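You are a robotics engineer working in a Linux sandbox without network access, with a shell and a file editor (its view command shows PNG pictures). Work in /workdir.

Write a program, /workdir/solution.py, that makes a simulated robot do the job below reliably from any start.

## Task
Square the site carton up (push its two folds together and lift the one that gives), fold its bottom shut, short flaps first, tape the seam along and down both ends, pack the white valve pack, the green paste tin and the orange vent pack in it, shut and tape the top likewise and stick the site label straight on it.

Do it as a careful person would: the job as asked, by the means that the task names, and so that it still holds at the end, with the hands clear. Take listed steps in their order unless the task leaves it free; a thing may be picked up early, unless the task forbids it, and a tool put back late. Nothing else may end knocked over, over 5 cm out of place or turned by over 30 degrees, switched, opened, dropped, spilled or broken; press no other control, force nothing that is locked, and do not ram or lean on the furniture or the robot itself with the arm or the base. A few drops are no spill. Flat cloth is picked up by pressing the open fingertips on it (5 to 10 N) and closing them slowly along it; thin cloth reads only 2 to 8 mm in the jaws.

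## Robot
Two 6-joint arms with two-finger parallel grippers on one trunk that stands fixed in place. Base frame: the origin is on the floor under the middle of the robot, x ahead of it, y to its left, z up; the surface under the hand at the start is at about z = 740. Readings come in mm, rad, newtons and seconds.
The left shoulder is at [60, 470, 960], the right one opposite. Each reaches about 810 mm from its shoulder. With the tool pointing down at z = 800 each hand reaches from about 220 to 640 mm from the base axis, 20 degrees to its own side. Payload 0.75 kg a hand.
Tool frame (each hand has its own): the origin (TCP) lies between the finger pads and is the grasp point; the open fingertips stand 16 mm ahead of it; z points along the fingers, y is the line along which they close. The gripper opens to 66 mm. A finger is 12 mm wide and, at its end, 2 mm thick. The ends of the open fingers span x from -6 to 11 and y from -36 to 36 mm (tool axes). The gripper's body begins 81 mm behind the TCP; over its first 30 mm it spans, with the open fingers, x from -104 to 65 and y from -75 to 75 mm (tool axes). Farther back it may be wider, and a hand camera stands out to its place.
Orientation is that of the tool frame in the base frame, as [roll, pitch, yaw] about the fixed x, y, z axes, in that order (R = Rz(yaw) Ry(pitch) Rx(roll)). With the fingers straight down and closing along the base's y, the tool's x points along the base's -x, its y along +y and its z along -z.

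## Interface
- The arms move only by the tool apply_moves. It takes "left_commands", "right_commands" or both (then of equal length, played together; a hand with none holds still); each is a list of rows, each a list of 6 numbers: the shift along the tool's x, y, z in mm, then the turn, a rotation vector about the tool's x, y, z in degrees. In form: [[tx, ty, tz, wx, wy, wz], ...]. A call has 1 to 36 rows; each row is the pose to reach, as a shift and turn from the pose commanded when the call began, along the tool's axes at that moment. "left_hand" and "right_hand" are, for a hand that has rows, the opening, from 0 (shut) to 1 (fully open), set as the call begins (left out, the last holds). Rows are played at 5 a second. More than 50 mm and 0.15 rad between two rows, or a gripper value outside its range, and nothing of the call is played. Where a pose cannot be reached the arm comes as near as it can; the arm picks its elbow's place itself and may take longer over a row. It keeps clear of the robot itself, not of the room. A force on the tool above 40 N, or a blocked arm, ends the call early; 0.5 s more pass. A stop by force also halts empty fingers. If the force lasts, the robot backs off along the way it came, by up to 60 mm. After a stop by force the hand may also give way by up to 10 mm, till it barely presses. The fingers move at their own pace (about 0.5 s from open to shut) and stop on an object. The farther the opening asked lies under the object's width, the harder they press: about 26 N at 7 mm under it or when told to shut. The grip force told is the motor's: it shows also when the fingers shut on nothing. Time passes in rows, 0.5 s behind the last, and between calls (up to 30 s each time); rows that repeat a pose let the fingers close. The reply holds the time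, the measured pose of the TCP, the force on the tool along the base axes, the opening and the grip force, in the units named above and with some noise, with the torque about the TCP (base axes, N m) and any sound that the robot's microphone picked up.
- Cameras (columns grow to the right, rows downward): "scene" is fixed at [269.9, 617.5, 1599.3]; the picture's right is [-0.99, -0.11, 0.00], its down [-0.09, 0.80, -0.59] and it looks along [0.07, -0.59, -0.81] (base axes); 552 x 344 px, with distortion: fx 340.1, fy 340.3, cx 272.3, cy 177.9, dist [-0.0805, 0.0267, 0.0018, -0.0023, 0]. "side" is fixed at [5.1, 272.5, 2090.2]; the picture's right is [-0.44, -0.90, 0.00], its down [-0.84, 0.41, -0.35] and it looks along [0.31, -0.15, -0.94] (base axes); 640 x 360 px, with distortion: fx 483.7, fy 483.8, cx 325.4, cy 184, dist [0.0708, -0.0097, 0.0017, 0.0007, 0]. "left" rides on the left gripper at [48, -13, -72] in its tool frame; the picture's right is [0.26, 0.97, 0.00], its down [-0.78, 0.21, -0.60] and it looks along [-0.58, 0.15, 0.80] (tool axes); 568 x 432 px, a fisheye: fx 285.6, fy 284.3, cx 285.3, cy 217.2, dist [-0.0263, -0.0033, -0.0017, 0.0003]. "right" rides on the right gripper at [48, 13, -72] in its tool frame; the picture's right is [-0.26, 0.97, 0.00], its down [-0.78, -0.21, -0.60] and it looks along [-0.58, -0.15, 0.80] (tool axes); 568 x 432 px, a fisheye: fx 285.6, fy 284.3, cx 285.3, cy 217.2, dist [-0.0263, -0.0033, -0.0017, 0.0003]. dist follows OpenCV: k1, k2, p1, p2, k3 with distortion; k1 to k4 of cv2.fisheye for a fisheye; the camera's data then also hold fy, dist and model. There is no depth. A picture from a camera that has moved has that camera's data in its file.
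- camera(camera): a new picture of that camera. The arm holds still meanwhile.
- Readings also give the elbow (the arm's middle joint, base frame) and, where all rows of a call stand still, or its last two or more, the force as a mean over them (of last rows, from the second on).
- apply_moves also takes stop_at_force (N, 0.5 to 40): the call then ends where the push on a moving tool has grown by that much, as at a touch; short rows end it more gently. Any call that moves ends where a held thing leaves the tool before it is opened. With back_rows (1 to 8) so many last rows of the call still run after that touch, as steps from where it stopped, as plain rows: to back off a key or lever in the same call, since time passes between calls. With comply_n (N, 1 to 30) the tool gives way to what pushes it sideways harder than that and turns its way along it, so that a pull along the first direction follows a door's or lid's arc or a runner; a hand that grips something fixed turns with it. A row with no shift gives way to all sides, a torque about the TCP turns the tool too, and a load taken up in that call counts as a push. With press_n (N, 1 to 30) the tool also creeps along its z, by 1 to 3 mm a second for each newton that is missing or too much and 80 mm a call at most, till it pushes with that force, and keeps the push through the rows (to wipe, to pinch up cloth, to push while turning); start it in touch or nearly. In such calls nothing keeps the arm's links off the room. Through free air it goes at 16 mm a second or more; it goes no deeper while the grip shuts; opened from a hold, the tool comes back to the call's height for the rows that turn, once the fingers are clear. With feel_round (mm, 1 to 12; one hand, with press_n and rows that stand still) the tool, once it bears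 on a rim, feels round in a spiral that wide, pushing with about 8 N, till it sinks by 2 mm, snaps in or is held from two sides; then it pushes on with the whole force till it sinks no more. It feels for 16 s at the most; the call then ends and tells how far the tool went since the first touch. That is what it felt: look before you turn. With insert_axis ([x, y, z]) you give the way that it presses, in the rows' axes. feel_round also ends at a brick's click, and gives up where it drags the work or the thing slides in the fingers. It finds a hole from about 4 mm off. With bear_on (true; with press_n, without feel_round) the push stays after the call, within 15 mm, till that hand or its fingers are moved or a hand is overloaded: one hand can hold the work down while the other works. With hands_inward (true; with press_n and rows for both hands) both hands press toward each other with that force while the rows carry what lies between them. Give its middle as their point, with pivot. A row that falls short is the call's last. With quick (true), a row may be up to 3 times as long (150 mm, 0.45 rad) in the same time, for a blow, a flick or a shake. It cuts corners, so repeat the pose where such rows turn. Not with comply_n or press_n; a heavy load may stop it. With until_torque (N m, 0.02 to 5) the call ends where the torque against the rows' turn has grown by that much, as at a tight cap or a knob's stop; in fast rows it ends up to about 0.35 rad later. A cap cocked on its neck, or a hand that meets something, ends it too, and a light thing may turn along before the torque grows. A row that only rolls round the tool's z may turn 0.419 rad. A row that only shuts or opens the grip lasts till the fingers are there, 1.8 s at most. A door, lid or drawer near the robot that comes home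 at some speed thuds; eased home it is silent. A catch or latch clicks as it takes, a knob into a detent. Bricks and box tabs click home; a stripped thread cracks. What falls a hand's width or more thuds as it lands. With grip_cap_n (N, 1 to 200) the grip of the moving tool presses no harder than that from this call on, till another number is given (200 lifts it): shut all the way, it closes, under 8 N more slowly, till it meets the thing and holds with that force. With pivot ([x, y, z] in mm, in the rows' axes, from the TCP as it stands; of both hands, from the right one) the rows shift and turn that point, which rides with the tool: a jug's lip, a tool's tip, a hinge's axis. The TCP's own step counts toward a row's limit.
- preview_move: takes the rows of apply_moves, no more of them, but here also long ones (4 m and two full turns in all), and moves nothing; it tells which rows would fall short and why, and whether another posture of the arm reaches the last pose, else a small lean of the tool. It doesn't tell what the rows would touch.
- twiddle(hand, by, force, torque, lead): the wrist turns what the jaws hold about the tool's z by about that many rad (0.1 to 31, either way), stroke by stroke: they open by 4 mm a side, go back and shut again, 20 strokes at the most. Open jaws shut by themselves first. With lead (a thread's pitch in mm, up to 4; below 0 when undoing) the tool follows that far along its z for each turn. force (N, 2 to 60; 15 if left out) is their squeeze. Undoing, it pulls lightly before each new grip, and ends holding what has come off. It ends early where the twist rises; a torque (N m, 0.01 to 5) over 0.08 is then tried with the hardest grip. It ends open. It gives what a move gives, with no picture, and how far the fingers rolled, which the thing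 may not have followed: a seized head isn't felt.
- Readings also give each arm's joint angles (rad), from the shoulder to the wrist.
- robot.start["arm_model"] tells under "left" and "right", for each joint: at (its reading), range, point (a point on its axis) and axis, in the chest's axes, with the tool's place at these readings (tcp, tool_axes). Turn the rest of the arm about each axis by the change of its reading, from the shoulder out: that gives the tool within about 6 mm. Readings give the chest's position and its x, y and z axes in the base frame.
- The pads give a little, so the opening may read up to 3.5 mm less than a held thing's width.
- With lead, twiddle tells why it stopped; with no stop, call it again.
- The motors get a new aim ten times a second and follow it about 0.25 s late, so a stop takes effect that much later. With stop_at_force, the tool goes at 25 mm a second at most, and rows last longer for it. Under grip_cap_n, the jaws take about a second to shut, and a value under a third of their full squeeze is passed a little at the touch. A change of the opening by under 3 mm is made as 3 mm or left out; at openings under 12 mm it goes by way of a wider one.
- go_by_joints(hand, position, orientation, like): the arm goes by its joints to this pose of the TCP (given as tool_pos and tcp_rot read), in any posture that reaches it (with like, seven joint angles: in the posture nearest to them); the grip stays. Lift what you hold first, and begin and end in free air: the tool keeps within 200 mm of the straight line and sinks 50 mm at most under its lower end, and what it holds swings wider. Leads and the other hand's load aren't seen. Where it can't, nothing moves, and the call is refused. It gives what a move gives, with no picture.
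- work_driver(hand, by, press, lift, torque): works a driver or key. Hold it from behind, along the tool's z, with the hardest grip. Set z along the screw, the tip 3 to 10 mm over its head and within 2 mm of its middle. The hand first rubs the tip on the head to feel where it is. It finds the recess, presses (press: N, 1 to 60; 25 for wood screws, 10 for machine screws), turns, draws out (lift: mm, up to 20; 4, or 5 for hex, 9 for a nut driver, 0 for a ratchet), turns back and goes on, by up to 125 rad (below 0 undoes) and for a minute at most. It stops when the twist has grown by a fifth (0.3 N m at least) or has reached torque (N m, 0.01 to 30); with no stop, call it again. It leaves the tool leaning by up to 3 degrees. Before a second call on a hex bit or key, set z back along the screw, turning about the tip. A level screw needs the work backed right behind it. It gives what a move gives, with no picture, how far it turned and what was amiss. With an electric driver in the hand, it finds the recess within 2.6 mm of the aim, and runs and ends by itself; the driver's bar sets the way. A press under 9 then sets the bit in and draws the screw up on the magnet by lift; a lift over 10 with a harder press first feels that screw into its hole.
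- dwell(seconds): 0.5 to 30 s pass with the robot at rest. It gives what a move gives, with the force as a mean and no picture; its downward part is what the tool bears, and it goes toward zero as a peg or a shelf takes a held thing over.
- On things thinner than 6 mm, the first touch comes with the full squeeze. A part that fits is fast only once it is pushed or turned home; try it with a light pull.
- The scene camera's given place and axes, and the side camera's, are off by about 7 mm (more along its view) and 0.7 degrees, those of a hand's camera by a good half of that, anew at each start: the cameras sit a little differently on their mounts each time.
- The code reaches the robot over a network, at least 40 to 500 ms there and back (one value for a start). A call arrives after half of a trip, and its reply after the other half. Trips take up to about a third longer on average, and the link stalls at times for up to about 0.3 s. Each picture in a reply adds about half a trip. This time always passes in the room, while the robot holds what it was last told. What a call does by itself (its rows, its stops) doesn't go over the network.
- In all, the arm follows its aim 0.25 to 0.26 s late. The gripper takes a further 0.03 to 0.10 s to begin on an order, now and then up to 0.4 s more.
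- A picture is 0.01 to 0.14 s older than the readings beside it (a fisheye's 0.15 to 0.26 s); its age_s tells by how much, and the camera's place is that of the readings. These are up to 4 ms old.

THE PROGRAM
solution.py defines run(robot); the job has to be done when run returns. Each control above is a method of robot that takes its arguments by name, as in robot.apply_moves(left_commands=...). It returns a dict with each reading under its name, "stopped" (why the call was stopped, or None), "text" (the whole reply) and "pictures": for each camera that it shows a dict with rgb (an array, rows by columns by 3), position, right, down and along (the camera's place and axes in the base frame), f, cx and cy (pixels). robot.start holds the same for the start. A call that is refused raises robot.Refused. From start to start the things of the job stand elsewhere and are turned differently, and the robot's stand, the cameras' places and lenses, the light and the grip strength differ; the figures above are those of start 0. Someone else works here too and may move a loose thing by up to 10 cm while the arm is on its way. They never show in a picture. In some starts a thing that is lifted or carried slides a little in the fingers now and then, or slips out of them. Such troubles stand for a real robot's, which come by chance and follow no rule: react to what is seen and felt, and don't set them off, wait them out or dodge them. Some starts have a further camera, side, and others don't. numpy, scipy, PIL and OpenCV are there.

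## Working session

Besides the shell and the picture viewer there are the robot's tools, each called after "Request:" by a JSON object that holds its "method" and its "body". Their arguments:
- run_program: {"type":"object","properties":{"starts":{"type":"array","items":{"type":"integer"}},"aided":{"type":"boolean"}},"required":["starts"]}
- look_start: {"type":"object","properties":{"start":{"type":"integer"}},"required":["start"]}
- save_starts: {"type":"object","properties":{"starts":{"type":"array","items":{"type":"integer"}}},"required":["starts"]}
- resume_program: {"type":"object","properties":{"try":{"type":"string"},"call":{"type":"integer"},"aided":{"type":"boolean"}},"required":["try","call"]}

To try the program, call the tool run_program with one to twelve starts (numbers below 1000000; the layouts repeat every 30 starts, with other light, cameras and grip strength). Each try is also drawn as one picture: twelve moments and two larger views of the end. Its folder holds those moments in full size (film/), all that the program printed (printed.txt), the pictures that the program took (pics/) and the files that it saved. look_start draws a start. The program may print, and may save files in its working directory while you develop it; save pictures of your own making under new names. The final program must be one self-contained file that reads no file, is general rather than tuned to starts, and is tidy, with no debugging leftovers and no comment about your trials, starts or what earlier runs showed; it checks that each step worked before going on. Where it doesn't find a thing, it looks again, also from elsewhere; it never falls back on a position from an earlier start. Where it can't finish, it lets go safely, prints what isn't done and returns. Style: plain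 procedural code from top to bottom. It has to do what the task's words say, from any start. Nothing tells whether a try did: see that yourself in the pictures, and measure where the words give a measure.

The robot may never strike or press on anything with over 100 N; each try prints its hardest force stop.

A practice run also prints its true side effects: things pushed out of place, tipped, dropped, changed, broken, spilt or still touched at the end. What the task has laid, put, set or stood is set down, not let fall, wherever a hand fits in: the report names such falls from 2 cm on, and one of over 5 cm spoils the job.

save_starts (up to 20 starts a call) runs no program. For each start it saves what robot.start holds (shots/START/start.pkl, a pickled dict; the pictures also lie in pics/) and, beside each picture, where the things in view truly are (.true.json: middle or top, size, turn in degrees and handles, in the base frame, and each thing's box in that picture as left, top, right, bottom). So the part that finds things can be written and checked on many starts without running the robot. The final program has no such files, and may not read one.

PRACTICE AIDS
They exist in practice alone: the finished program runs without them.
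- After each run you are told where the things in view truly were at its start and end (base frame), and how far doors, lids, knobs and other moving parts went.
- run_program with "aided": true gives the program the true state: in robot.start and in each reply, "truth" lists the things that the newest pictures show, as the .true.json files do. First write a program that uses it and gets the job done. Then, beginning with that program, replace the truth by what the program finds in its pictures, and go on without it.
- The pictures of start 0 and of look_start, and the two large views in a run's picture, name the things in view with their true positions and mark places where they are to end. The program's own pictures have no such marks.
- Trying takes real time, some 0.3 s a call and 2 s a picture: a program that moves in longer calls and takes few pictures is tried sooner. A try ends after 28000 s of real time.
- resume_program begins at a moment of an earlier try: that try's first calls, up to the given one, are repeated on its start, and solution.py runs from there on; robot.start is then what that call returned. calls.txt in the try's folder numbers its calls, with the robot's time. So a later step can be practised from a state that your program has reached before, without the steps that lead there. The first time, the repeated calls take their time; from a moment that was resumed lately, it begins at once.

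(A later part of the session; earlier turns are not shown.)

```bash
cd /workdir && cat src/b_room.py src/c_carton.py src/f_poses.py
```

```text
# ---------------------------------------------------------------- keeping clear

def lattice(xs, ys, zs, radius):
    return np.array([[x, y, z, radius] for x in xs for y in ys for z in zs], float)


FINGER = np.vstack([lattice(np.array([-1, 0, 1]) * wide + (z + 64) / 24, [r, thick - r], [z], r)
                    for z, wide, thick, r in ((14, 4, 2, 1), (4, 6, 6, 2), (-8, 9, 10, 3), (-20, 11, 14, 4),
                                              (-34, 14, 21, 5), (-48, 18, 26, 6), (-64, 18, 26, 6))])
HAND = np.vstack([lattice([-11, 11], np.linspace(-64, 64, 9), [-86], 11),
                  lattice([30, 52], [-22, 0, 22], [-80], 14),
                  lattice([-46, -65, -84, -103], [-11, 11], [-107, -125], 11),
                  lattice([0], [0], np.linspace(-125, -205, 5), 38)])


def grip_balls(width):
    """The gripper as balls (x, y, z, radius) in the tool frame."""
    finger = FINGER + [0, width / 2, 0, 0]
    return np.vstack([finger, finger * [1, -1, 1, 1], HAND])


def moved(T, balls):
    return np.column_stack([at(T, balls[:, :3]), balls[:, 3]])


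def arm_balls(hand, q, width=None, laden=True):
    upper, fore, _, T = links(hand, q)
    held = [moved(T, S["held"][hand])] if laden and S["held"][hand] is not None else []
    return np.vstack([moved(T, grip_balls(opening(hand) if width is None else width)),
                      moved(fore, lattice([0], [0], np.linspace(0, 280, 8), 38)),
                      moved(upper, lattice([0], [0], [180, 240, 290], 45))] + held)


def block(T, size, centre=(0, 0, 0)):
    return inv(T @ pose(centre)), np.asarray(size, float) / 2


def room(skip=()):
    return [b for name, blocks in S["room"].items() if name not in skip for b in blocks]


def distance(balls, blocks):
    """The least distance between some balls and some blocks."""
    if not blocks:
        return 999.0
    back, half = np.array([b[0] for b in blocks]), np.array([b[1] for b in blocks])
    d = np.abs(balls[:, :3] @ back[:, :3, :3].transpose(0, 2, 1) + back[:, None, :3, 3]) - half[:, None]
    return (np.linalg.norm(np.maximum(d, 0), axis=2) + np.minimum(d.max(2), 0) - balls[:, 3]).min()


def apart(a, b):
    a, b = a[a[:, 3] > 4.5], b[b[:, 3] > 4.5]
    d2 = (a[:, :3] ** 2).sum(1)[:, None] + (b[:, :3] ** 2).sum(1) - 2 * a[:, :3] @ b[:, :3].T
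    return (np.sqrt(np.maximum(d2, 0)) - a[:, 3:] - b[:, 3]).min()


def other(hand):
    return "left" if hand == "right" else "right"


def ease(q):
    """Degrees to the nearest joint limit or stretched joint, where the wrist's counts as well."""
    return leeway(q) if q is None else min(leeway(q), np.degrees(q[4]) - 8)


def margin(hand, poses, skip=(), width=None, beside=None, extra=()):
    """How well an arm can take a run of poses: the least of its clearance (mm) and three times its ease.

    It is to keep clear of the room, of some extra blocks and of the balls beside it."""
    path = [inverse(hand, T) for T in poses]
    least = 3 * min(ease(q) for q in path)
    if least < 0:
        return least - 50
    if len(path) > 1 and np.abs(np.diff(path, axis=0)).max() > 1.7:
        return -50.0
    blocks = room(skip) + list(extra)
    for q in path:
        balls = arm_balls(hand, q, width)
        least = min(least, distance(balls, blocks), 999 if beside is None else apart(balls, beside))
    return least


def choose(rate, options, enough=20.0):
    """The first option that is rated well enough, or else the best one; with its rating."""
    best = (-9999.0, None)
    for option in options:
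        best = max(best, (rate(*option), option), key=lambda b: b[0])
        if best[0] >= enough:
            break
    return best


def route(hand, goal, skip=(), keep=25.0):
    """Corners of a way in joint angles that keeps clear of the room and the other arm."""
    start, blocks, partner = S["aim"][hand], room(skip), arm_balls(other(hand), S["aim"][other(hand)])

    def free(q):
        balls = arm_balls(hand, q)
        return min(distance(balls, blocks), apart(balls, partner) - 10)

    ends = [(q, free(q) - 2) for q in (start, goal)]

    def passable(a, b):
        count = int(np.abs(b - a) @ [600, 600, 500, 250, 300, 150] / 25) + 2
        way = np.linspace(a, b, count)
        for q in way[np.argsort(np.arange(count) * 0.618 % 1)]:
            if free(q) < min(keep, *(there + 40 * np.abs(q - end).max() for end, there in ends)):
                return False
        return True

    if passable(start, goal):
        return [start, goal]
    chance = np.random.default_rng(0)
    trees = [[[start]], [[goal]]]
    for k in range(900):
        mine, theirs = trees[k % 2], trees[1 - k % 2]
        way = mine[chance.integers(len(mine))]
        lift = np.array([0, -0.5, -0.2, 0, 0, 0]) * chance.random()
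        q = way[-1] + (theirs[0][0] - way[-1]) * chance.random() * 0.5 + lift + chance.normal(0, 0.08 + k / 2500, 6)
        if ease(q) < 2 or not passable(way[-1], q):
            continue
        mine.append(way + [q])
        for rest in sorted(theirs, key=lambda w: np.abs(w[-1] - q).sum())[:2]:
            if passable(q, rest[-1]):
                corners = mine[-1] + rest[::-1] if k % 2 == 0 else rest + mine[-1][::-1]
                short = [0]
                while short[-1] < len(corners) - 1:
                    i = short[-1]
                    short.append(next(j for j in range(len(corners) - 1, i, -1)
                                      if j == i + 1 or passable(corners[i], corners[j])))
                return [corners[i] for i in short]
    raise Trouble(f"no clear way was found for the {hand} arm")


def make_way(hand, poses):
    """Park the other arm, if it is idle and would be in the way at some poses."""
    idle = other(hand)
    if opening(idle) > 60 and not S["push"][idle].any():
        beside = arm_balls(idle, S["aim"][idle])
        if min(apart(arm_balls(hand, q), beside) for q in solved(hand, poses)) < 45:
            travel(idle, PARKED)


def travel(hand, goal, skip=(), speed=200, then=(), **options):
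    """Take an arm through free air to joint angles, or to a tool pose from which it then goes on through others."""
    if goal.shape == (4, 4):
        make_way(hand, [goal, *then])
        goal = solved(hand, [goal])[0]
    for q in route(hand, goal, skip)[1:]:
        swing({hand: q}, speed, **options)


def backed(T, by):
    return T @ pose([0, 0, -by])


def withdraw(hand, back=0.0, rise=0.0, speed=70):
    """Draw a hand back along its fingers and then lift it, as far as its joints allow."""
    T = tool(hand)
    way = [backed(T, d) for d in np.arange(5, back + 1, 5)] + [shifted(backed(T, back), d * Z) for d in np.arange(5, rise + 1, 5)]
    way = [W for W in way if leeway(inverse(hand, W)) > 1]
    if way:
        follow({hand: way}, speed)


def furnish(edge):
    """The fixed things: the bench from its front edge on, and the robot's own stand."""
    S["room"]["bench"] = [block(pose([edge + 400, 0, BENCH - 100]), [800, 2400, 200])]
    S["room"]["stand"] = [block(pose([-10, 0, 735]), [400, 1300, 200])]


# ---------------------------------------------------------------- the carton's shape

LENGTH, WIDTH, HEIGHT, BOARD, FLAP = 227.0, 157.0, 105.5, 3.5, 76.0
STILTS = 51.0 + FLAP  # height of the carton's middle when it stands on straight flaps
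FAR, BACK, NEAR, FRONT = range(4)  # its sides, along +x, +y, -x and -y; FAR and NEAR are the short ones
SIDES = ("far", "back", "near", "front")
OPEN, SHUT = (0, 0, 0, 0), (90, 90, 90, 90)


def carton(K, upper=OPEN, lower=OPEN, shear=0.0):
    """K is its middle, with x along its length and z toward the upper flaps; flaps count degrees inward."""
    return dict(K=K, upper=np.array(upper, float), lower=np.array(lower, float), shear=shear)


def lying(B, angle, upper=OPEN, lower=OPEN):
    """The carton on its front wall, whose middle is at B, with the short walls raised by an angle."""
    return carton(B @ pose([75 * cosd(angle), 0, BOARD + 75 * sind(angle)], turn(90 * X)), upper, lower, angle - 90)


def lying_on(box):
    """The middle of the wall that a lying carton rests on."""
    return box["K"] @ inv(lying(np.eye(4), box["shear"] + 90)["K"])


def hinge(box, side, end=1):
    """Frame of a flap's crease: x along it, y inward, z along the straight flap."""
    across = rot_z(np.radians(box["shear"])) @ Y
    if side in (FAR, NEAR):
        out, middle, rise = (1 - side) * np.cross(across, Z), (1 - side) * 110 * X, 47.0
    else:
        out, middle, rise = (2 - side) * Y, (2 - side) * 75 * across, 51.0
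    return box["K"] @ pose(middle + out * BOARD / 2 + end * rise * Z, np.column_stack([np.cross(-out, end * Z), -out, end * Z]))


def flap(box, side, angle, end=1):
    """Frame of a flap that is folded inward by an angle."""
    return hinge(box, side, end) @ pose(np.zeros(3), rot_x(-np.radians(angle)))


def carton_parts(box, without=()):
    parts = []
    for side in range(4):
        span, rise = (150, 47) if side in (FAR, NEAR) else (220, 51)
        parts.append(part(hinge(box, side), [span + 2, BOARD, 2 * rise + 2], "card", [0, 0, -rise]))
        parts += [part(flap(box, side, box[name][side], end), [span - 4, BOARD, FLAP], "card", [0, 0, FLAP / 2])
                  for end, name in ((1, "upper"), (-1, "lower")) if end < 0 or side not in without]
    return parts


def outline(parts, spacing=30.0):
    """Balls along the edges of some flat parts."""
    balls = []
    for T, _, half, _ in parts:
        steps = [np.linspace(-h, h, int(2 * h / spacing) + 2) if h > 5 else [0.0] for h in half]
        points = lattice(*steps, 2.0)
        balls.append(moved(T, points[(np.abs(points[:, :3]) > half - 1e-6).any(1)]))
    return np.vstack(balls)


# ---------------------------------------------------------------- the hands' poses at the carton

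def at_fold(point, tilt, lean, sense, y):
    """Fingers that point toward +x by a tilt and toward -y by a lean, with the lower corner of a tip's edge at y leading, at a point."""
    rotation = turn(-np.sign(tilt) * lean / 2 * Z) @ turn(-lean * X) @ axes([sind(tilt), 0, -cosd(tilt)], x=-sense * Y)
    corners = [rotation @ [x, y * np.sign(rotation[0, 1] * tilt), 16] for x in (-3, 9)]
    return pose(point - min(corners, key=lambda corner: corner[2]), rotation)


def stop_finger(B, lean, sense, back=0.0):
    """The shut left fingers on the bench, against the carton's left fold."""
    return B @ at_fold([-110 - back, 0, 2.8 * cosd(lean)], 35, lean, sense, 2.5)


def fold_line(angle):
    return np.array([110 + 150 * cosd(angle), 0, BOARD + 150 * sind(angle)])


def fold_push(B, angle, back=0.0, rise=0.0):
    """The right fingers, 24 mm apart, with the lower tip on the line of the right fold."""
    return B @ at_fold(fold_line(angle) + [back, 0, rise], -min(25 + angle / 3, 45), 0, 1, -12)


def fold_fork(B, angle, back=0.0):
    """The right fingers, 24 mm apart, astride the raised right fold."""
    tilt = min(50, 90 - angle / 2)
    depth = 24 * sind(tilt) - BOARD
    under = (BOARD - depth * cosd(angle)) / sind(max(angle, 90 - tilt))
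    return B @ at_fold(fold_line(angle) + [under + back * cosd(angle / 2), 0, back * sind(angle / 2) - depth], -tilt, 0, 1, -12)


def deep_pinch(box, side, along, lean, sense, short=0.0, pitch=0.0):
    """The fingers astride an upper flap and down to the wall under it, or short of that by some mm."""
    rotation = turn(pitch * X) @ axes([-sense * sind(lean), 0, -cosd(lean)], y=sense * Y)
    tip = [along + short * sense * sind(lean), 0, FLAP - 87 + 0.4 * abs(lean - 10) + short]
    return hinge(box, side) @ tip_at(tip, rotation)


def finger_on(box, side, angle, tilt, width, reach=52.0):
    """The right hand with its outer fingertip on the outside of a flap, and its body leaning inward by a tilt."""
    lean, sense, along = {NEAR: (-13, -1, -30), FAR: (13, 1, 30), FRONT: (0, 1, 10)}[side]
    rotation = turn(-tilt * X) @ axes([sind(lean), 0, -cosd(lean)], y=sense * Y)
    point = turn(-angle * X) @ [along, -BOARD / 2, reach]
    return hinge(box, side) @ tip_at(point + rotation[:, 1] * sense * width / 2, rotation)


def end_pinch(box, angle, slope, sense):
    """The left hand on the near end of the back flap."""
    return flap(box, BACK, angle) @ tip_at([78, 0, 55], axes([-cosd(slope), 0, -sind(slope)], y=sense * Y))


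def wedge(box, height):
    """The open right fingers between the tips of the short flaps."""
    return box["K"] @ tip_at([0, 5, 47 + height], axes([0, sind(2), -cosd(2)], x=-Y))


def on_top(K, x, y, heading, tilt, camera_up, height=0.0):
    """Fingertips side by side on the shut carton's top; the tool points along a heading, tilted from upright."""
    way = np.array([cosd(heading), sind(heading), 0])
    return K @ tip_at([x, y, HEIGHT / 2 + 5 * sind(tilt) + height], axes(way * sind(tilt) - Z * cosd(tilt), x=camera_up * way))


def gun_grip(slant):
    """The tool in the gun's frame, on its handle and slanted toward its nose."""
    return pose([-58, -18, 23], axes([sind(slant), 0, -cosd(slant)], x=X))


GUN_GRIP = gun_grip(45)
ROLLER = np.array([141.0, -50, 29])
GUN_BALLS = np.vstack([lattice(np.linspace(-142, -30, 7), [-18], [29], 12), lattice([141], [-50], [15, 29, 43], 12.5),
                       lattice([100, 120], [-30], [13, 29, 45], 12),
                       [[34 + 40 * cosd(a), 8 + 40 * sind(a), z, 15] for a in range(0, 360, 30) for z in (19, 39)]])


def gun_on(K, x, z, pitch):
    """The gun's frame with its roller's axle at x and z in the plane of the seam, nose down by a pitch."""
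    rotation = turn(pitch * Y) @ turn(90 * X)
    return K @ pose(np.array([x, 0, z]) - rotation @ ROLLER, rotation)


def on_edge(K, end, tilt, sense, skew, width=66.0):
    """Open fingers astride an upright edge, the far front one (end 1) or the near back one (-1)."""
    inward = end * np.array([-cosd(45 + skew), sind(45 + skew), 0])
    middle = end * np.array([LENGTH - width * sind(45 + skew), width * cosd(45 + skew) - WIDTH, 0]) / 2
    return K @ tip_at(middle - 20 * Z - inward * (5 + 4 * abs(sind(tilt))),
                      axes(inward * cosd(tilt) - Z * sind(tilt), y=sense * np.cross(Z, inward)))


def label_grip(skew):
    """The left tool in the label's frame, pinching its near end."""
    return tip_at([-42, 0, 0], axes([cosd(22), 0, -sind(22)], y=-Z) @ turn(skew * Y))


def size_of(name):
    return THINGS[name][0][0]


def good_grip(name, heading, lean, slide=0.0, roll=0.0, depth=15.0):
    """The tool in a good's frame, with the fingertips some way down its sides."""
    rotation = turn(roll * X) @ axes([sind(lean), 0, -cosd(lean)], x=-X)
    return spun(heading * Z) @ tip_at([lean / 4 + slide, 0, size_of(name)[2] - depth], rotation)


def packing_grip(name, heading=0):
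    return good_grip(name, heading, 27, {"valve pack": 17, "paste tin": -3, "vent pack": 3}[name], 0, 13)


def headings(name):
    return range(0, 360, 15) if name == "paste tin" else (0, 180)


def stowing(K, name, middle=0.0):
    """The packing hand's ways into the carton and out again: it enters in the middle and leans toward an end."""
    end, grip = {"valve pack": -1, "paste tin": 1, "vent pack": 0}[name], packing_grip(name)

    def hand(x, y, rise, tilt):
        foot = [x + (99 + size_of(name)[2] / 2) * sind(tilt), y - grip[0, 3],
                8 - HEIGHT / 2 + rise + size_of(name)[1] / 2 * abs(sind(tilt))]
        return K @ pose(foot, turn(-tilt * Y) @ turn(90 * Z)) @ grip

    inward = [hand(middle, 18, 185, 0), hand(middle, 20, 110, 0), hand(middle, 30, 48, 0),
              hand(25 * end, 31, 26, 19 * end), hand(25 * end, 31, 3, 19 * end)]
    return inward, [hand(25 * end, 31, 35, 19 * end), hand(middle, 30, 60, 0), hand(middle, 30, 185, 0)]


def laying(K, x, height, skew):
    """The left hand with the label's near end at x over the carton's top."""
    return K @ pose([x + 42, 32, HEIGHT / 2 + height]) @ label_grip(skew)
```

```bash
cd /workdir && cat src/g_plans.py src/h_look.py
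```

```text
# ---------------------------------------------------------------- planning

CARTON = ("carton", "flat carton")
MOVABLE = CARTON + GOODS


def clearance(box, skip=CARTON):
    """How far a carton would be from the other things."""
    return distance(outline(carton_parts(box)), room(("bench", "stand", *skip)))


def plan_stop(B, skip=CARTON):
    return choose(lambda *o: margin(L, [stop_finger(B, *o, 14), stop_finger(B, *o)], ("bench", *skip), 0) + 9,
                  product((0, -12, 12), (1, -1)))


def rate_fork(B, skip=CARTON):
    return margin(R, [fold_push(B, 2, 34)] + [fold_fork(B, a) for a in (25, 50, 90, 135)], ("bench", *skip), 24) + 7


def raising(box, K):
    """The carton's poses from lying to standing at K. It lands backward, which rights it if it hangs askew."""
    return [shifted(between(box["K"], K, t), rise * Z - ahead * K[:3, 1]) for t, rise, ahead in
            ((0, 25, 0), (0.25, 60, 15), (0.5, 65, 40), (0.75, 70, 65), (1, 65, 85), (1, 28, 50), (1, 8, 17), (1, 0, 0))]


def onto_flap(box, side, *grip):
    """The right hand's way onto an upper flap, leaning a little while the fingers have room for that."""
    pitch = -1 if side == BACK and box["K"][2, 2] > 0.5 else 1
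    return [deep_pinch(box, side, *grip, short, pitch * lean) for short, lean in ((108, 20), (68, 16), (38, 7), (-2, 0))]


def raising_way(box, K, nearer, *grip):
    """The right hand's ways onto the lying carton, with it to K or nearer than that, and off it."""
    K = shifted(K, nearer * np.array([-0.4, -0.9, 0]))
    entry = onto_flap(box, BACK, *grip)
    return entry, [W @ inv(box["K"]) @ entry[-1] for W in raising(box, K)], onto_flap(carton(K), BACK, *grip)[-2::-1]


def plan_raising(box, K, skip=CARTON):
    return choose(lambda *o: margin(R, sum(raising_way(box, K, *o), []), skip, 36),
                  product((0, 30, 60), (0, 30, -30), (10, 0, 20), (1,)))


def plan_pinch(box, skip=CARTON):
    return choose(lambda *o: margin(L, [backed(end_pinch(box, 0, *o), 55)] + [end_pinch(box, a, *o) for a in (0, 66)], skip, 30),
                  product((20, 12, 28), (-1, 1)))


def plan_near_hold(K, skip=CARTON):
    return choose(lambda *o: margin(L, [on_top(K, -70, 0, 0, *o)], skip, 36), product((45, 55, 65), (1, -1)))


def stroke(pitch):
    """The roller's way along the seam, from the far wall to the near one: x, z and the gun's pitch."""
    x, z = LENGTH / 2 + 12.5, HEIGHT / 2 + 12.5
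    return [(x + 15, -12, pitch), (x, z - 14, pitch), (x - 12.5, z, pitch - 7), (13, z, 62), (-66, z, 50), (-106, z, 32),
            (-x, z - 17, 30), (-x - 25, -12, 28)]


def plan_stroke(K, skip=CARTON):
    def rate(pitch):
        guns = [gun_on(K, *step) for step in stroke(pitch)]
        return min(margin(R, [G @ GUN_GRIP for G in guns], (*skip, "tape gun"), 22),
                   distance(np.vstack([moved(G, GUN_BALLS) for G in guns]), room((*skip, "tape gun"))))

    return choose(rate, product((92, 84, 76)))


def plan_side_hold(K, skip=CARTON):
    guns = [gun_on(K, *step) for step in stroke(92)[3:]]
    passing = np.vstack([moved(G, GUN_BALLS) for G in guns] + [moved(G @ GUN_GRIP, grip_balls(22)) for G in guns])
    return choose(lambda x, *o: margin(L, [on_top(K, x, 55, *o)], skip, 20, passing) + 5,
                  product((0, -25), (-70, -55, -45), (55, 65), (1, -1)))


def rate_work(K, skip=CARTON):
    """How well the carton's upper end can be folded and taped at a place; the rating stops at the first bad step."""
    box = carton(K)
    steps = (lambda: margin(R, [finger_on(box, side, angle, tilt, 4) for side in (FAR, NEAR)
                                for angle, tilt in ((0, 0), (58, 58), (135, 0))] + [wedge(box, 90)], skip, 34),
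             lambda: clearance(carton(K, lower=OPEN if K[2, 3] > BENCH + HEIGHT else SHUT), skip) - 15,
             lambda: plan_pinch(box, skip)[0], lambda: plan_near_hold(K, skip)[0],
             lambda: plan_stroke(K, skip)[0], lambda: plan_side_hold(K, skip)[0])
    return worst(steps)


def worst(steps):
    least = 999.0
    for step in steps:
        least = min(least, step())
        if least < 0:
            break
    return least


def work_places(height):
    """Places for the standing carton, the handiest first."""
    x = max(395, S["edge"] + 125)
    places = product(np.arange(max(365, S["edge"] + 95), 480, 15), range(-230, -100, 15), (-36, -30, -42))
    return [(placed(*p, BENCH + height),)
            for p in sorted(places, key=lambda p: np.hypot(1.5 * (p[0] - x), p[1] + 160) + 3 * abs(p[2] + 35))]


def front_wall(F):
    return F @ pose(-75 * X)


def flat_balls(F):
    return outline(shape("flat carton", F))


def hardest_squeeze(B):
    return min(22, strength(L, stop_finger(B, 0, 1), B[:3, 0]), strength(R, fold_push(B, 11), B[:3, 0]))


def rate_flat(F, K, skip=CARTON):
    """How well the flat carton can be squared at a place and stood up at K."""
    B = front_wall(F)
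    return worst((lambda: 15 + at(F, lattice([-186, 186], [-51], [0], 0)[:, :3])[:, 0].min() - S["edge"],
                  lambda: 4 * (hardest_squeeze(B) - 14),
                  lambda: distance(flat_balls(F), room(("bench", "stand", *skip))), lambda: clearance(lying(B, 135), skip),
                  lambda: plan_stop(B, skip)[0], lambda: rate_fork(B, skip),
                  lambda: min(clearance(carton(W), skip) for W in raising(lying(B, 90), K)[1:6]),
                  lambda: plan_raising(lying(B, 90), K, skip)[0]))


def clear_slide(F, G, skip):
    things = room(("bench", "stand", *skip))
    keep = min(12.0, distance(flat_balls(F), things) - 2)
    return distance(np.vstack([flat_balls(between(F, G, t)) for t in (0.2, 0.4, 0.6, 0.8, 1)]), things) >= keep


def slides(F, nearest=385):
    """Places to slide the flat carton to, the nearest first."""
    shifts = sorted(product(range(-210, 211, 15), repeat=2), key=lambda d: np.hypot(*d))
    return [(shifted(F, [*d, 0]),) for d in shifts if nearest < F[0, 3] + d[0] < 540 and -330 < F[1, 3] + d[1] < -40]


def plan_flat(F, K, skip):
    """A place to square the flat carton at without turning it."""
    return choose(lambda G: rate_flat(G, K, skip) - np.linalg.norm(G - F) / 50 if clear_slide(F, G, skip) else -99.0, slides(F), 15)


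def on_flat(F, hand, along, tilt, heading):
    """Open fingertips on the flat carton; the tool points along a heading, tilted from upright."""
    way = np.array([cosd(heading), sind(heading), 0])
    return tip_at(at(F, [along, 0, 9 + 5 * sind(tilt)]), axes(way * sind(tilt) - Z * cosd(tilt), x=-way))


def plan_press(hand, places, alongs):
    """Poses for a hand that stays on one spot of the flat carton through some places."""
    def way(along, tilt):
        heading = np.degrees(np.arctan2(*(at(places[-1], along * X) - SHOULDER[hand][:3, 3])[1::-1]))
        return [on_flat(F, hand, along, tilt, heading) for F in places]

    rating, option = choose(lambda *o: margin(hand, way(*o), ("bench", *CARTON), 66),
                            ((along, tilt) for tilt in (0, 15, 30) for along in alongs), 12)
    return rating, way(*option)


def turning(F, by):
    return [turned(F, F[:3, 3], by * t * Z) for t in np.linspace(0, 1, 5)]


def plan_turn(F, by, skip):
    """A place where both hands can turn the flat carton."""
    def rate(G):
        return worst((lambda: distance(np.vstack([flat_balls(W) for W in turning(G, by)]), room(("bench", "stand", *skip))),
                      lambda: 99 if clear_slide(F, G, skip) else -99,
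                      lambda: plan_press(L, turning(G, by), (-120, -150))[0], lambda: plan_press(R, turning(G, by), (100,))[0]))

    return choose(rate, slides(F, S["edge"] + 70), 12)


DIAGONAL = unit([LENGTH, -WIDTH, 0])


def flipping(K, spin, x, y):
    """The carton's poses as it is lifted, rolled over about its diagonal above (x, y) and set down there."""
    high = placed(np.clip(x, 390, 425), y, yaw_of(K) + spin, 985)
    rolls = [turned(high, at(high, -20 * Z), a * high[:3, :3] @ DIAGONAL) for a in (0, 45, 90, 135, 180)]
    down = pose([x, y, BENCH + HEIGHT / 2], rolls[-1][:3, :3])
    return [K, shifted(K, 40 * Z)] + rolls + [shifted(down, 45 * Z), down]


def plan_edge(hand, poses, skip=CARTON):
    """A hand's way onto an edge of the carton, round with it and off it."""
    def way(tilt, sense, skew):
        held = [on_edge(K, SIDE[hand], tilt * share, sense, skew)
                for K, share in zip(poses, (1, 1, 0.7, 0.35, 0, -0.35, -0.7, -1, -1))]
        return [backed(held[0], 50)] + held + [backed(held[-1], 50)]

    rating, option = choose(lambda *o: margin(hand, way(*o), skip, 66), product((35, 25), (-1, 1), (0, -12, 12)))
    return rating, way(*option)


def upright(K):
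    """The same carton's frame with z up and x pointing away from the robot's left."""
    K = K @ spun(180 * X) if K[2, 2] < 0 else K
    return K @ spun(180 * Z) if abs(wrap(yaw_of(K) + 45)) > 90 else K


def plan_flip(K, skip=CARTON):
    def rate(*option):
        poses = flipping(K, *option)
        return worst((lambda: min(clearance(carton(W, SHUT), skip) for W in poses[1:]) - 5,
                      lambda: plan_edge(R, poses, skip)[0], lambda: plan_edge(L, poses, skip)[0],
                      lambda: plan_shift(carton(upright(poses[-1])), placed(*K[:2, 3], -36, BENCH + HEIGHT / 2), skip)[0]))

    options = product((-10, 0, -20, 10), max(400, S["edge"] + 95) + np.array([0, -15, 15]), (-130, -100, -160, -190))
    return choose(rate, sorted(options, key=lambda o: abs(o[0] + 10) + abs(o[2] + 130) / 3))


def plan_shift(box, K, skip=CARTON):
    """The right hand's ways onto a long flap, with the standing carton to K, and off it."""
    def way(side, *grip):
        entry = onto_flap(box, side, *grip)
        carry = [shifted(between(box["K"], K, t), rise * Z) for t, rise in ((0, 6), (0.33, 6), (0.67, 6), (1, 6), (1, 0))]
        return entry, [W @ inv(box["K"]) @ entry[-1] for W in carry], onto_flap(dict(box, K=K), side, *grip)[-2::-1]

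    rating, option = choose(lambda *o: margin(R, sum(way(*o), []), skip, 36), product((FRONT, BACK), (0,), (10, 0), (1, -1)))
    return rating, way(*option)


def peeling(skew):
    """The left hand's way to the label on the feeder and off with it."""
    return [S["at"]["feeder"] @ pose(d) @ label_grip(skew) for d in ([-40, 0, 75], [0, 0, 75], [-40, 0, 81], [-45, 0, 165])]


def plan_label(K, skip=CARTON):
    shut = as_blocks(carton_parts(carton(K, SHUT, SHUT)))
    return choose(lambda skew: min(margin(L, peeling(skew), (*skip, "feeder"), 24, extra=shut),
                                   margin(L, [laying(K, *step, skew) for step in ((-28, 60), (-44, 6), (-100, 30))], skip, 7)),
                  product((0, 14, -14, 28, -28)))


def plan_packing(skip):
    """A place for packing, far enough to the right for both hands to reach the bench beside it."""
    def rate(K):
        return min(clearance(carton(K, lower=SHUT), skip) - 10, *(margin(R, stowing(K, name)[0], skip, 50) for name in GOODS))

    places = product((-275, -260, -245, -230), max(455, S["edge"] + 130) + np.array([0, 20, -20]), (-55, -65, -45))
    return choose(rate, [(placed(x, y, yaw, BENCH + HEIGHT / 2),) for y, x, yaw in places])[1][0]


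def plan_work(height, skip):
    return choose(lambda K: worst((lambda: rate_work(K, skip), lambda: plan_label(K, skip)[0] if height < HEIGHT else 99)),
                  work_places(height))[1][0]


# ---------------------------------------------------------------- looking again

def aimed(hand, target, way, roll):
    """The tool pose whose camera sees a point past the fingers, at the end of a way from it."""
    rotation = axes(way, x=-Z) @ turn(roll * Z) @ turn(17 * Y)
    return pose(target - way - rotation @ S["mount"][hand][:3, 3], rotation)


def first_sight(hand, poses):
    """A list with one picture, from the first of some poses that has room; an empty one if none has."""
    beside = arm_balls(other(hand), S["aim"][other(hand)])
    rating, (T,) = choose(lambda T: margin(hand, [T], beside=beside), ((T,) for T in poses), 35)
    if rating < 10:
        return []
    travel(hand, T, grip={hand: 66})
    return [look(hand)]


def peer(hand, target, away=380.0, bearing=0.0):
    """Look at a point from some way off; the bearing counts from the arm's own."""
    heading = bearing + np.degrees(np.arctan2(*(target - SHOULDER[hand][:3, 3])[1::-1]))
    options = product((0, 60, 130), (0, 20, -20, 40, -40), (55, 45, 65, 35), (0, 50, -50))
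    return first_sight(hand, (aimed(hand, target, (away + farther) * turn((heading + aside) * Z) @ turn(slope * Y) @ X, roll)
                              for farther, aside, slope, roll in options))


def see(name, hands=(L, R)):
    """Find a thing anew, near where it last was: first from close by, then from farther off and from other sides."""
    for away, bearing in ((300, 0), (420, 35), (480, -35)):
        target = at(S["at"][name], 30 * Z)
        views = [view for hand in hands for view in peer(hand, target, away + 100 * (name == "flat carton"), bearing)]
        if views and find(name, views, S["at"][name], 150 if away < 450 else 300):
            return S["at"][name]
    raise Trouble(f"the {name} was not found again")


def still_there(name, hand):
    """Whether a last look from close by shows a thing where it was seen; small differences are taken over."""
    T = S["at"][name]
    numbers, share, _ = fit(lambda p: shape(name, placed(*p)), [*T[:2, 3], yaw_of(T)],
                            [5, 5, 0.01 if name == "paste tin" else 3], [look(hand)], [name], 8, 8)
    if share < 0.35 or np.hypot(*(numbers[:2] - T[:2, 3])) > 12:
        return False
    note(name, placed(*numbers))
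    return True


def note_carton(box):
    S["carton"], S["room"]["carton"] = box, as_blocks(carton_parts(box))
    return box


def fit_carton(box, views, play_mm=15.0, flaps=(10, 10, 10, 10)):
    """Fit the carton to some pictures, where it may have moved by some mm and its upper flaps by some degrees."""
    K = shifted(box["K"], (BENCH - min(T[2, 3] - np.abs(T[2, :3]) @ half for T, _, half, _ in carton_parts(box))) * Z)
    flaps = np.where(box["upper"] == 90, 0, flaps)

    def varied(p):
        shear = box["shear"] + p[4]
        sink = 75 * (cosd(shear) - cosd(box["shear"])) * (K[2, 2] < 0.5)
        return carton(shifted(turned(K, K[:3, 3], p[3] * Z), p[:3] + sink * Z), box["upper"] + p[5:9] * (flaps > 0), box["lower"] + p[9:], shear)

    loose = np.where(box["lower"] < 60, 6.0, 0.01)
    spread = [play_mm, play_mm, 1.0, play_mm / 2, 8.0 if loose.min() > 1 else 0.01, *np.maximum(flaps, 1e-6), *loose]
    numbers, share, _ = fit(lambda p: carton_parts(varied(p)), np.zeros(13), spread, views, CARTON, play_mm)
    return varied(numbers), share


def swing_flaps(box, views):
    """The carton with each upper flap at the angle, out of all, at which the pictures show its rims best."""
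    def evidence(side, angle):
        parts = carton_parts(dict(box, upper=np.where(np.arange(4) == side, angle, box["upper"])))
        rims = [rim_profiles(parts, view, things, 3, 10, 3 * side + 1) for view in views]
        return sum((rim["score"].max(1) - np.where(rim["free"], 0.3, 0.15)).sum() for rim in rims if rim)

    box, things = dict(box, upper=box["upper"].copy()), room(("bench", "stand", *CARTON))
    for side in (BACK, FRONT, FAR, NEAR):
        score, angle = max((evidence(side, angle), angle) for angle in range(-30, 88, 3))
        if score > evidence(side, box["upper"][side]) + 2:
            box["upper"][side] = angle
    return box


def sweep_for_carton(box, views):
    """Fits of the carton that start from the likeliest places around where it last was."""
    K, lies = box["K"], box["K"][2, 2] < 0.5
    size = (LENGTH, 2 * STILTS) if lies else (LENGTH, WIDTH)
    top = WIDTH * np.array([-sind(box["shear"]), 0, cosd(box["shear"])]) if lies else (K[2, 3] - BENCH + 50) * Z
    slices = [((*size, 1), "card", share * top - top[0] / 2 * X, 4) for share in (0, 0.5, 1)]
    places = spot(slices, views, K[:3, 3], np.full(2, 170), list(yaw_of(K) + np.arange(-48, 49, 8)))
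    return [fit_carton(dict(box, K=shifted(turned(K, K[:3, 3], (yaw - yaw_of(K)) * Z), np.r_[x, y, K[2, 3]] - K[:3, 3])), views, 30)
            for _, (x, y, yaw) in places]


def best_fit(fits):
    return max(fits, key=lambda found: found[1])


def see_carton(box, moving=(L, R), play_mm=15.0, flaps=(10, 10, 10, 10), others=()):
    """Look at the carton, which should be about as given, or else like one of some others.

    The hands that are not moving look from where they are."""
    note_carton(box)
    for bearing in (0, 30, -30):
        views = [view for hand in SIDE for view in (peer(hand, box["K"][:3, 3], 400, bearing * SIDE[hand])
                                                    if hand in moving else [look(hand)])]
        seen, share = best_fit(fit_carton(guess, views, play_mm, flaps) for guess in (box, *others))
        for guess in (box, *others):
            if share < 0.78:
                tries = [(seen, share), fit_carton(guess, views, 35, flaps)] + sweep_for_carton(guess, views) * (len(moving) == 2)
                seen, share = fit_carton(best_fit(tries)[0], views, 10, flaps)
        if seen["K"][2, 2] > 0.5 and max(seen["upper"][[BACK, FRONT]]) < 40:
            seen, share = best_fit([(seen, share - 0.01), fit_carton(swing_flaps(seen, views), views, 10, flaps)])
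        if share > 0.62:
            return note_carton(seen)
    raise Trouble("the carton does not look as it should")
```

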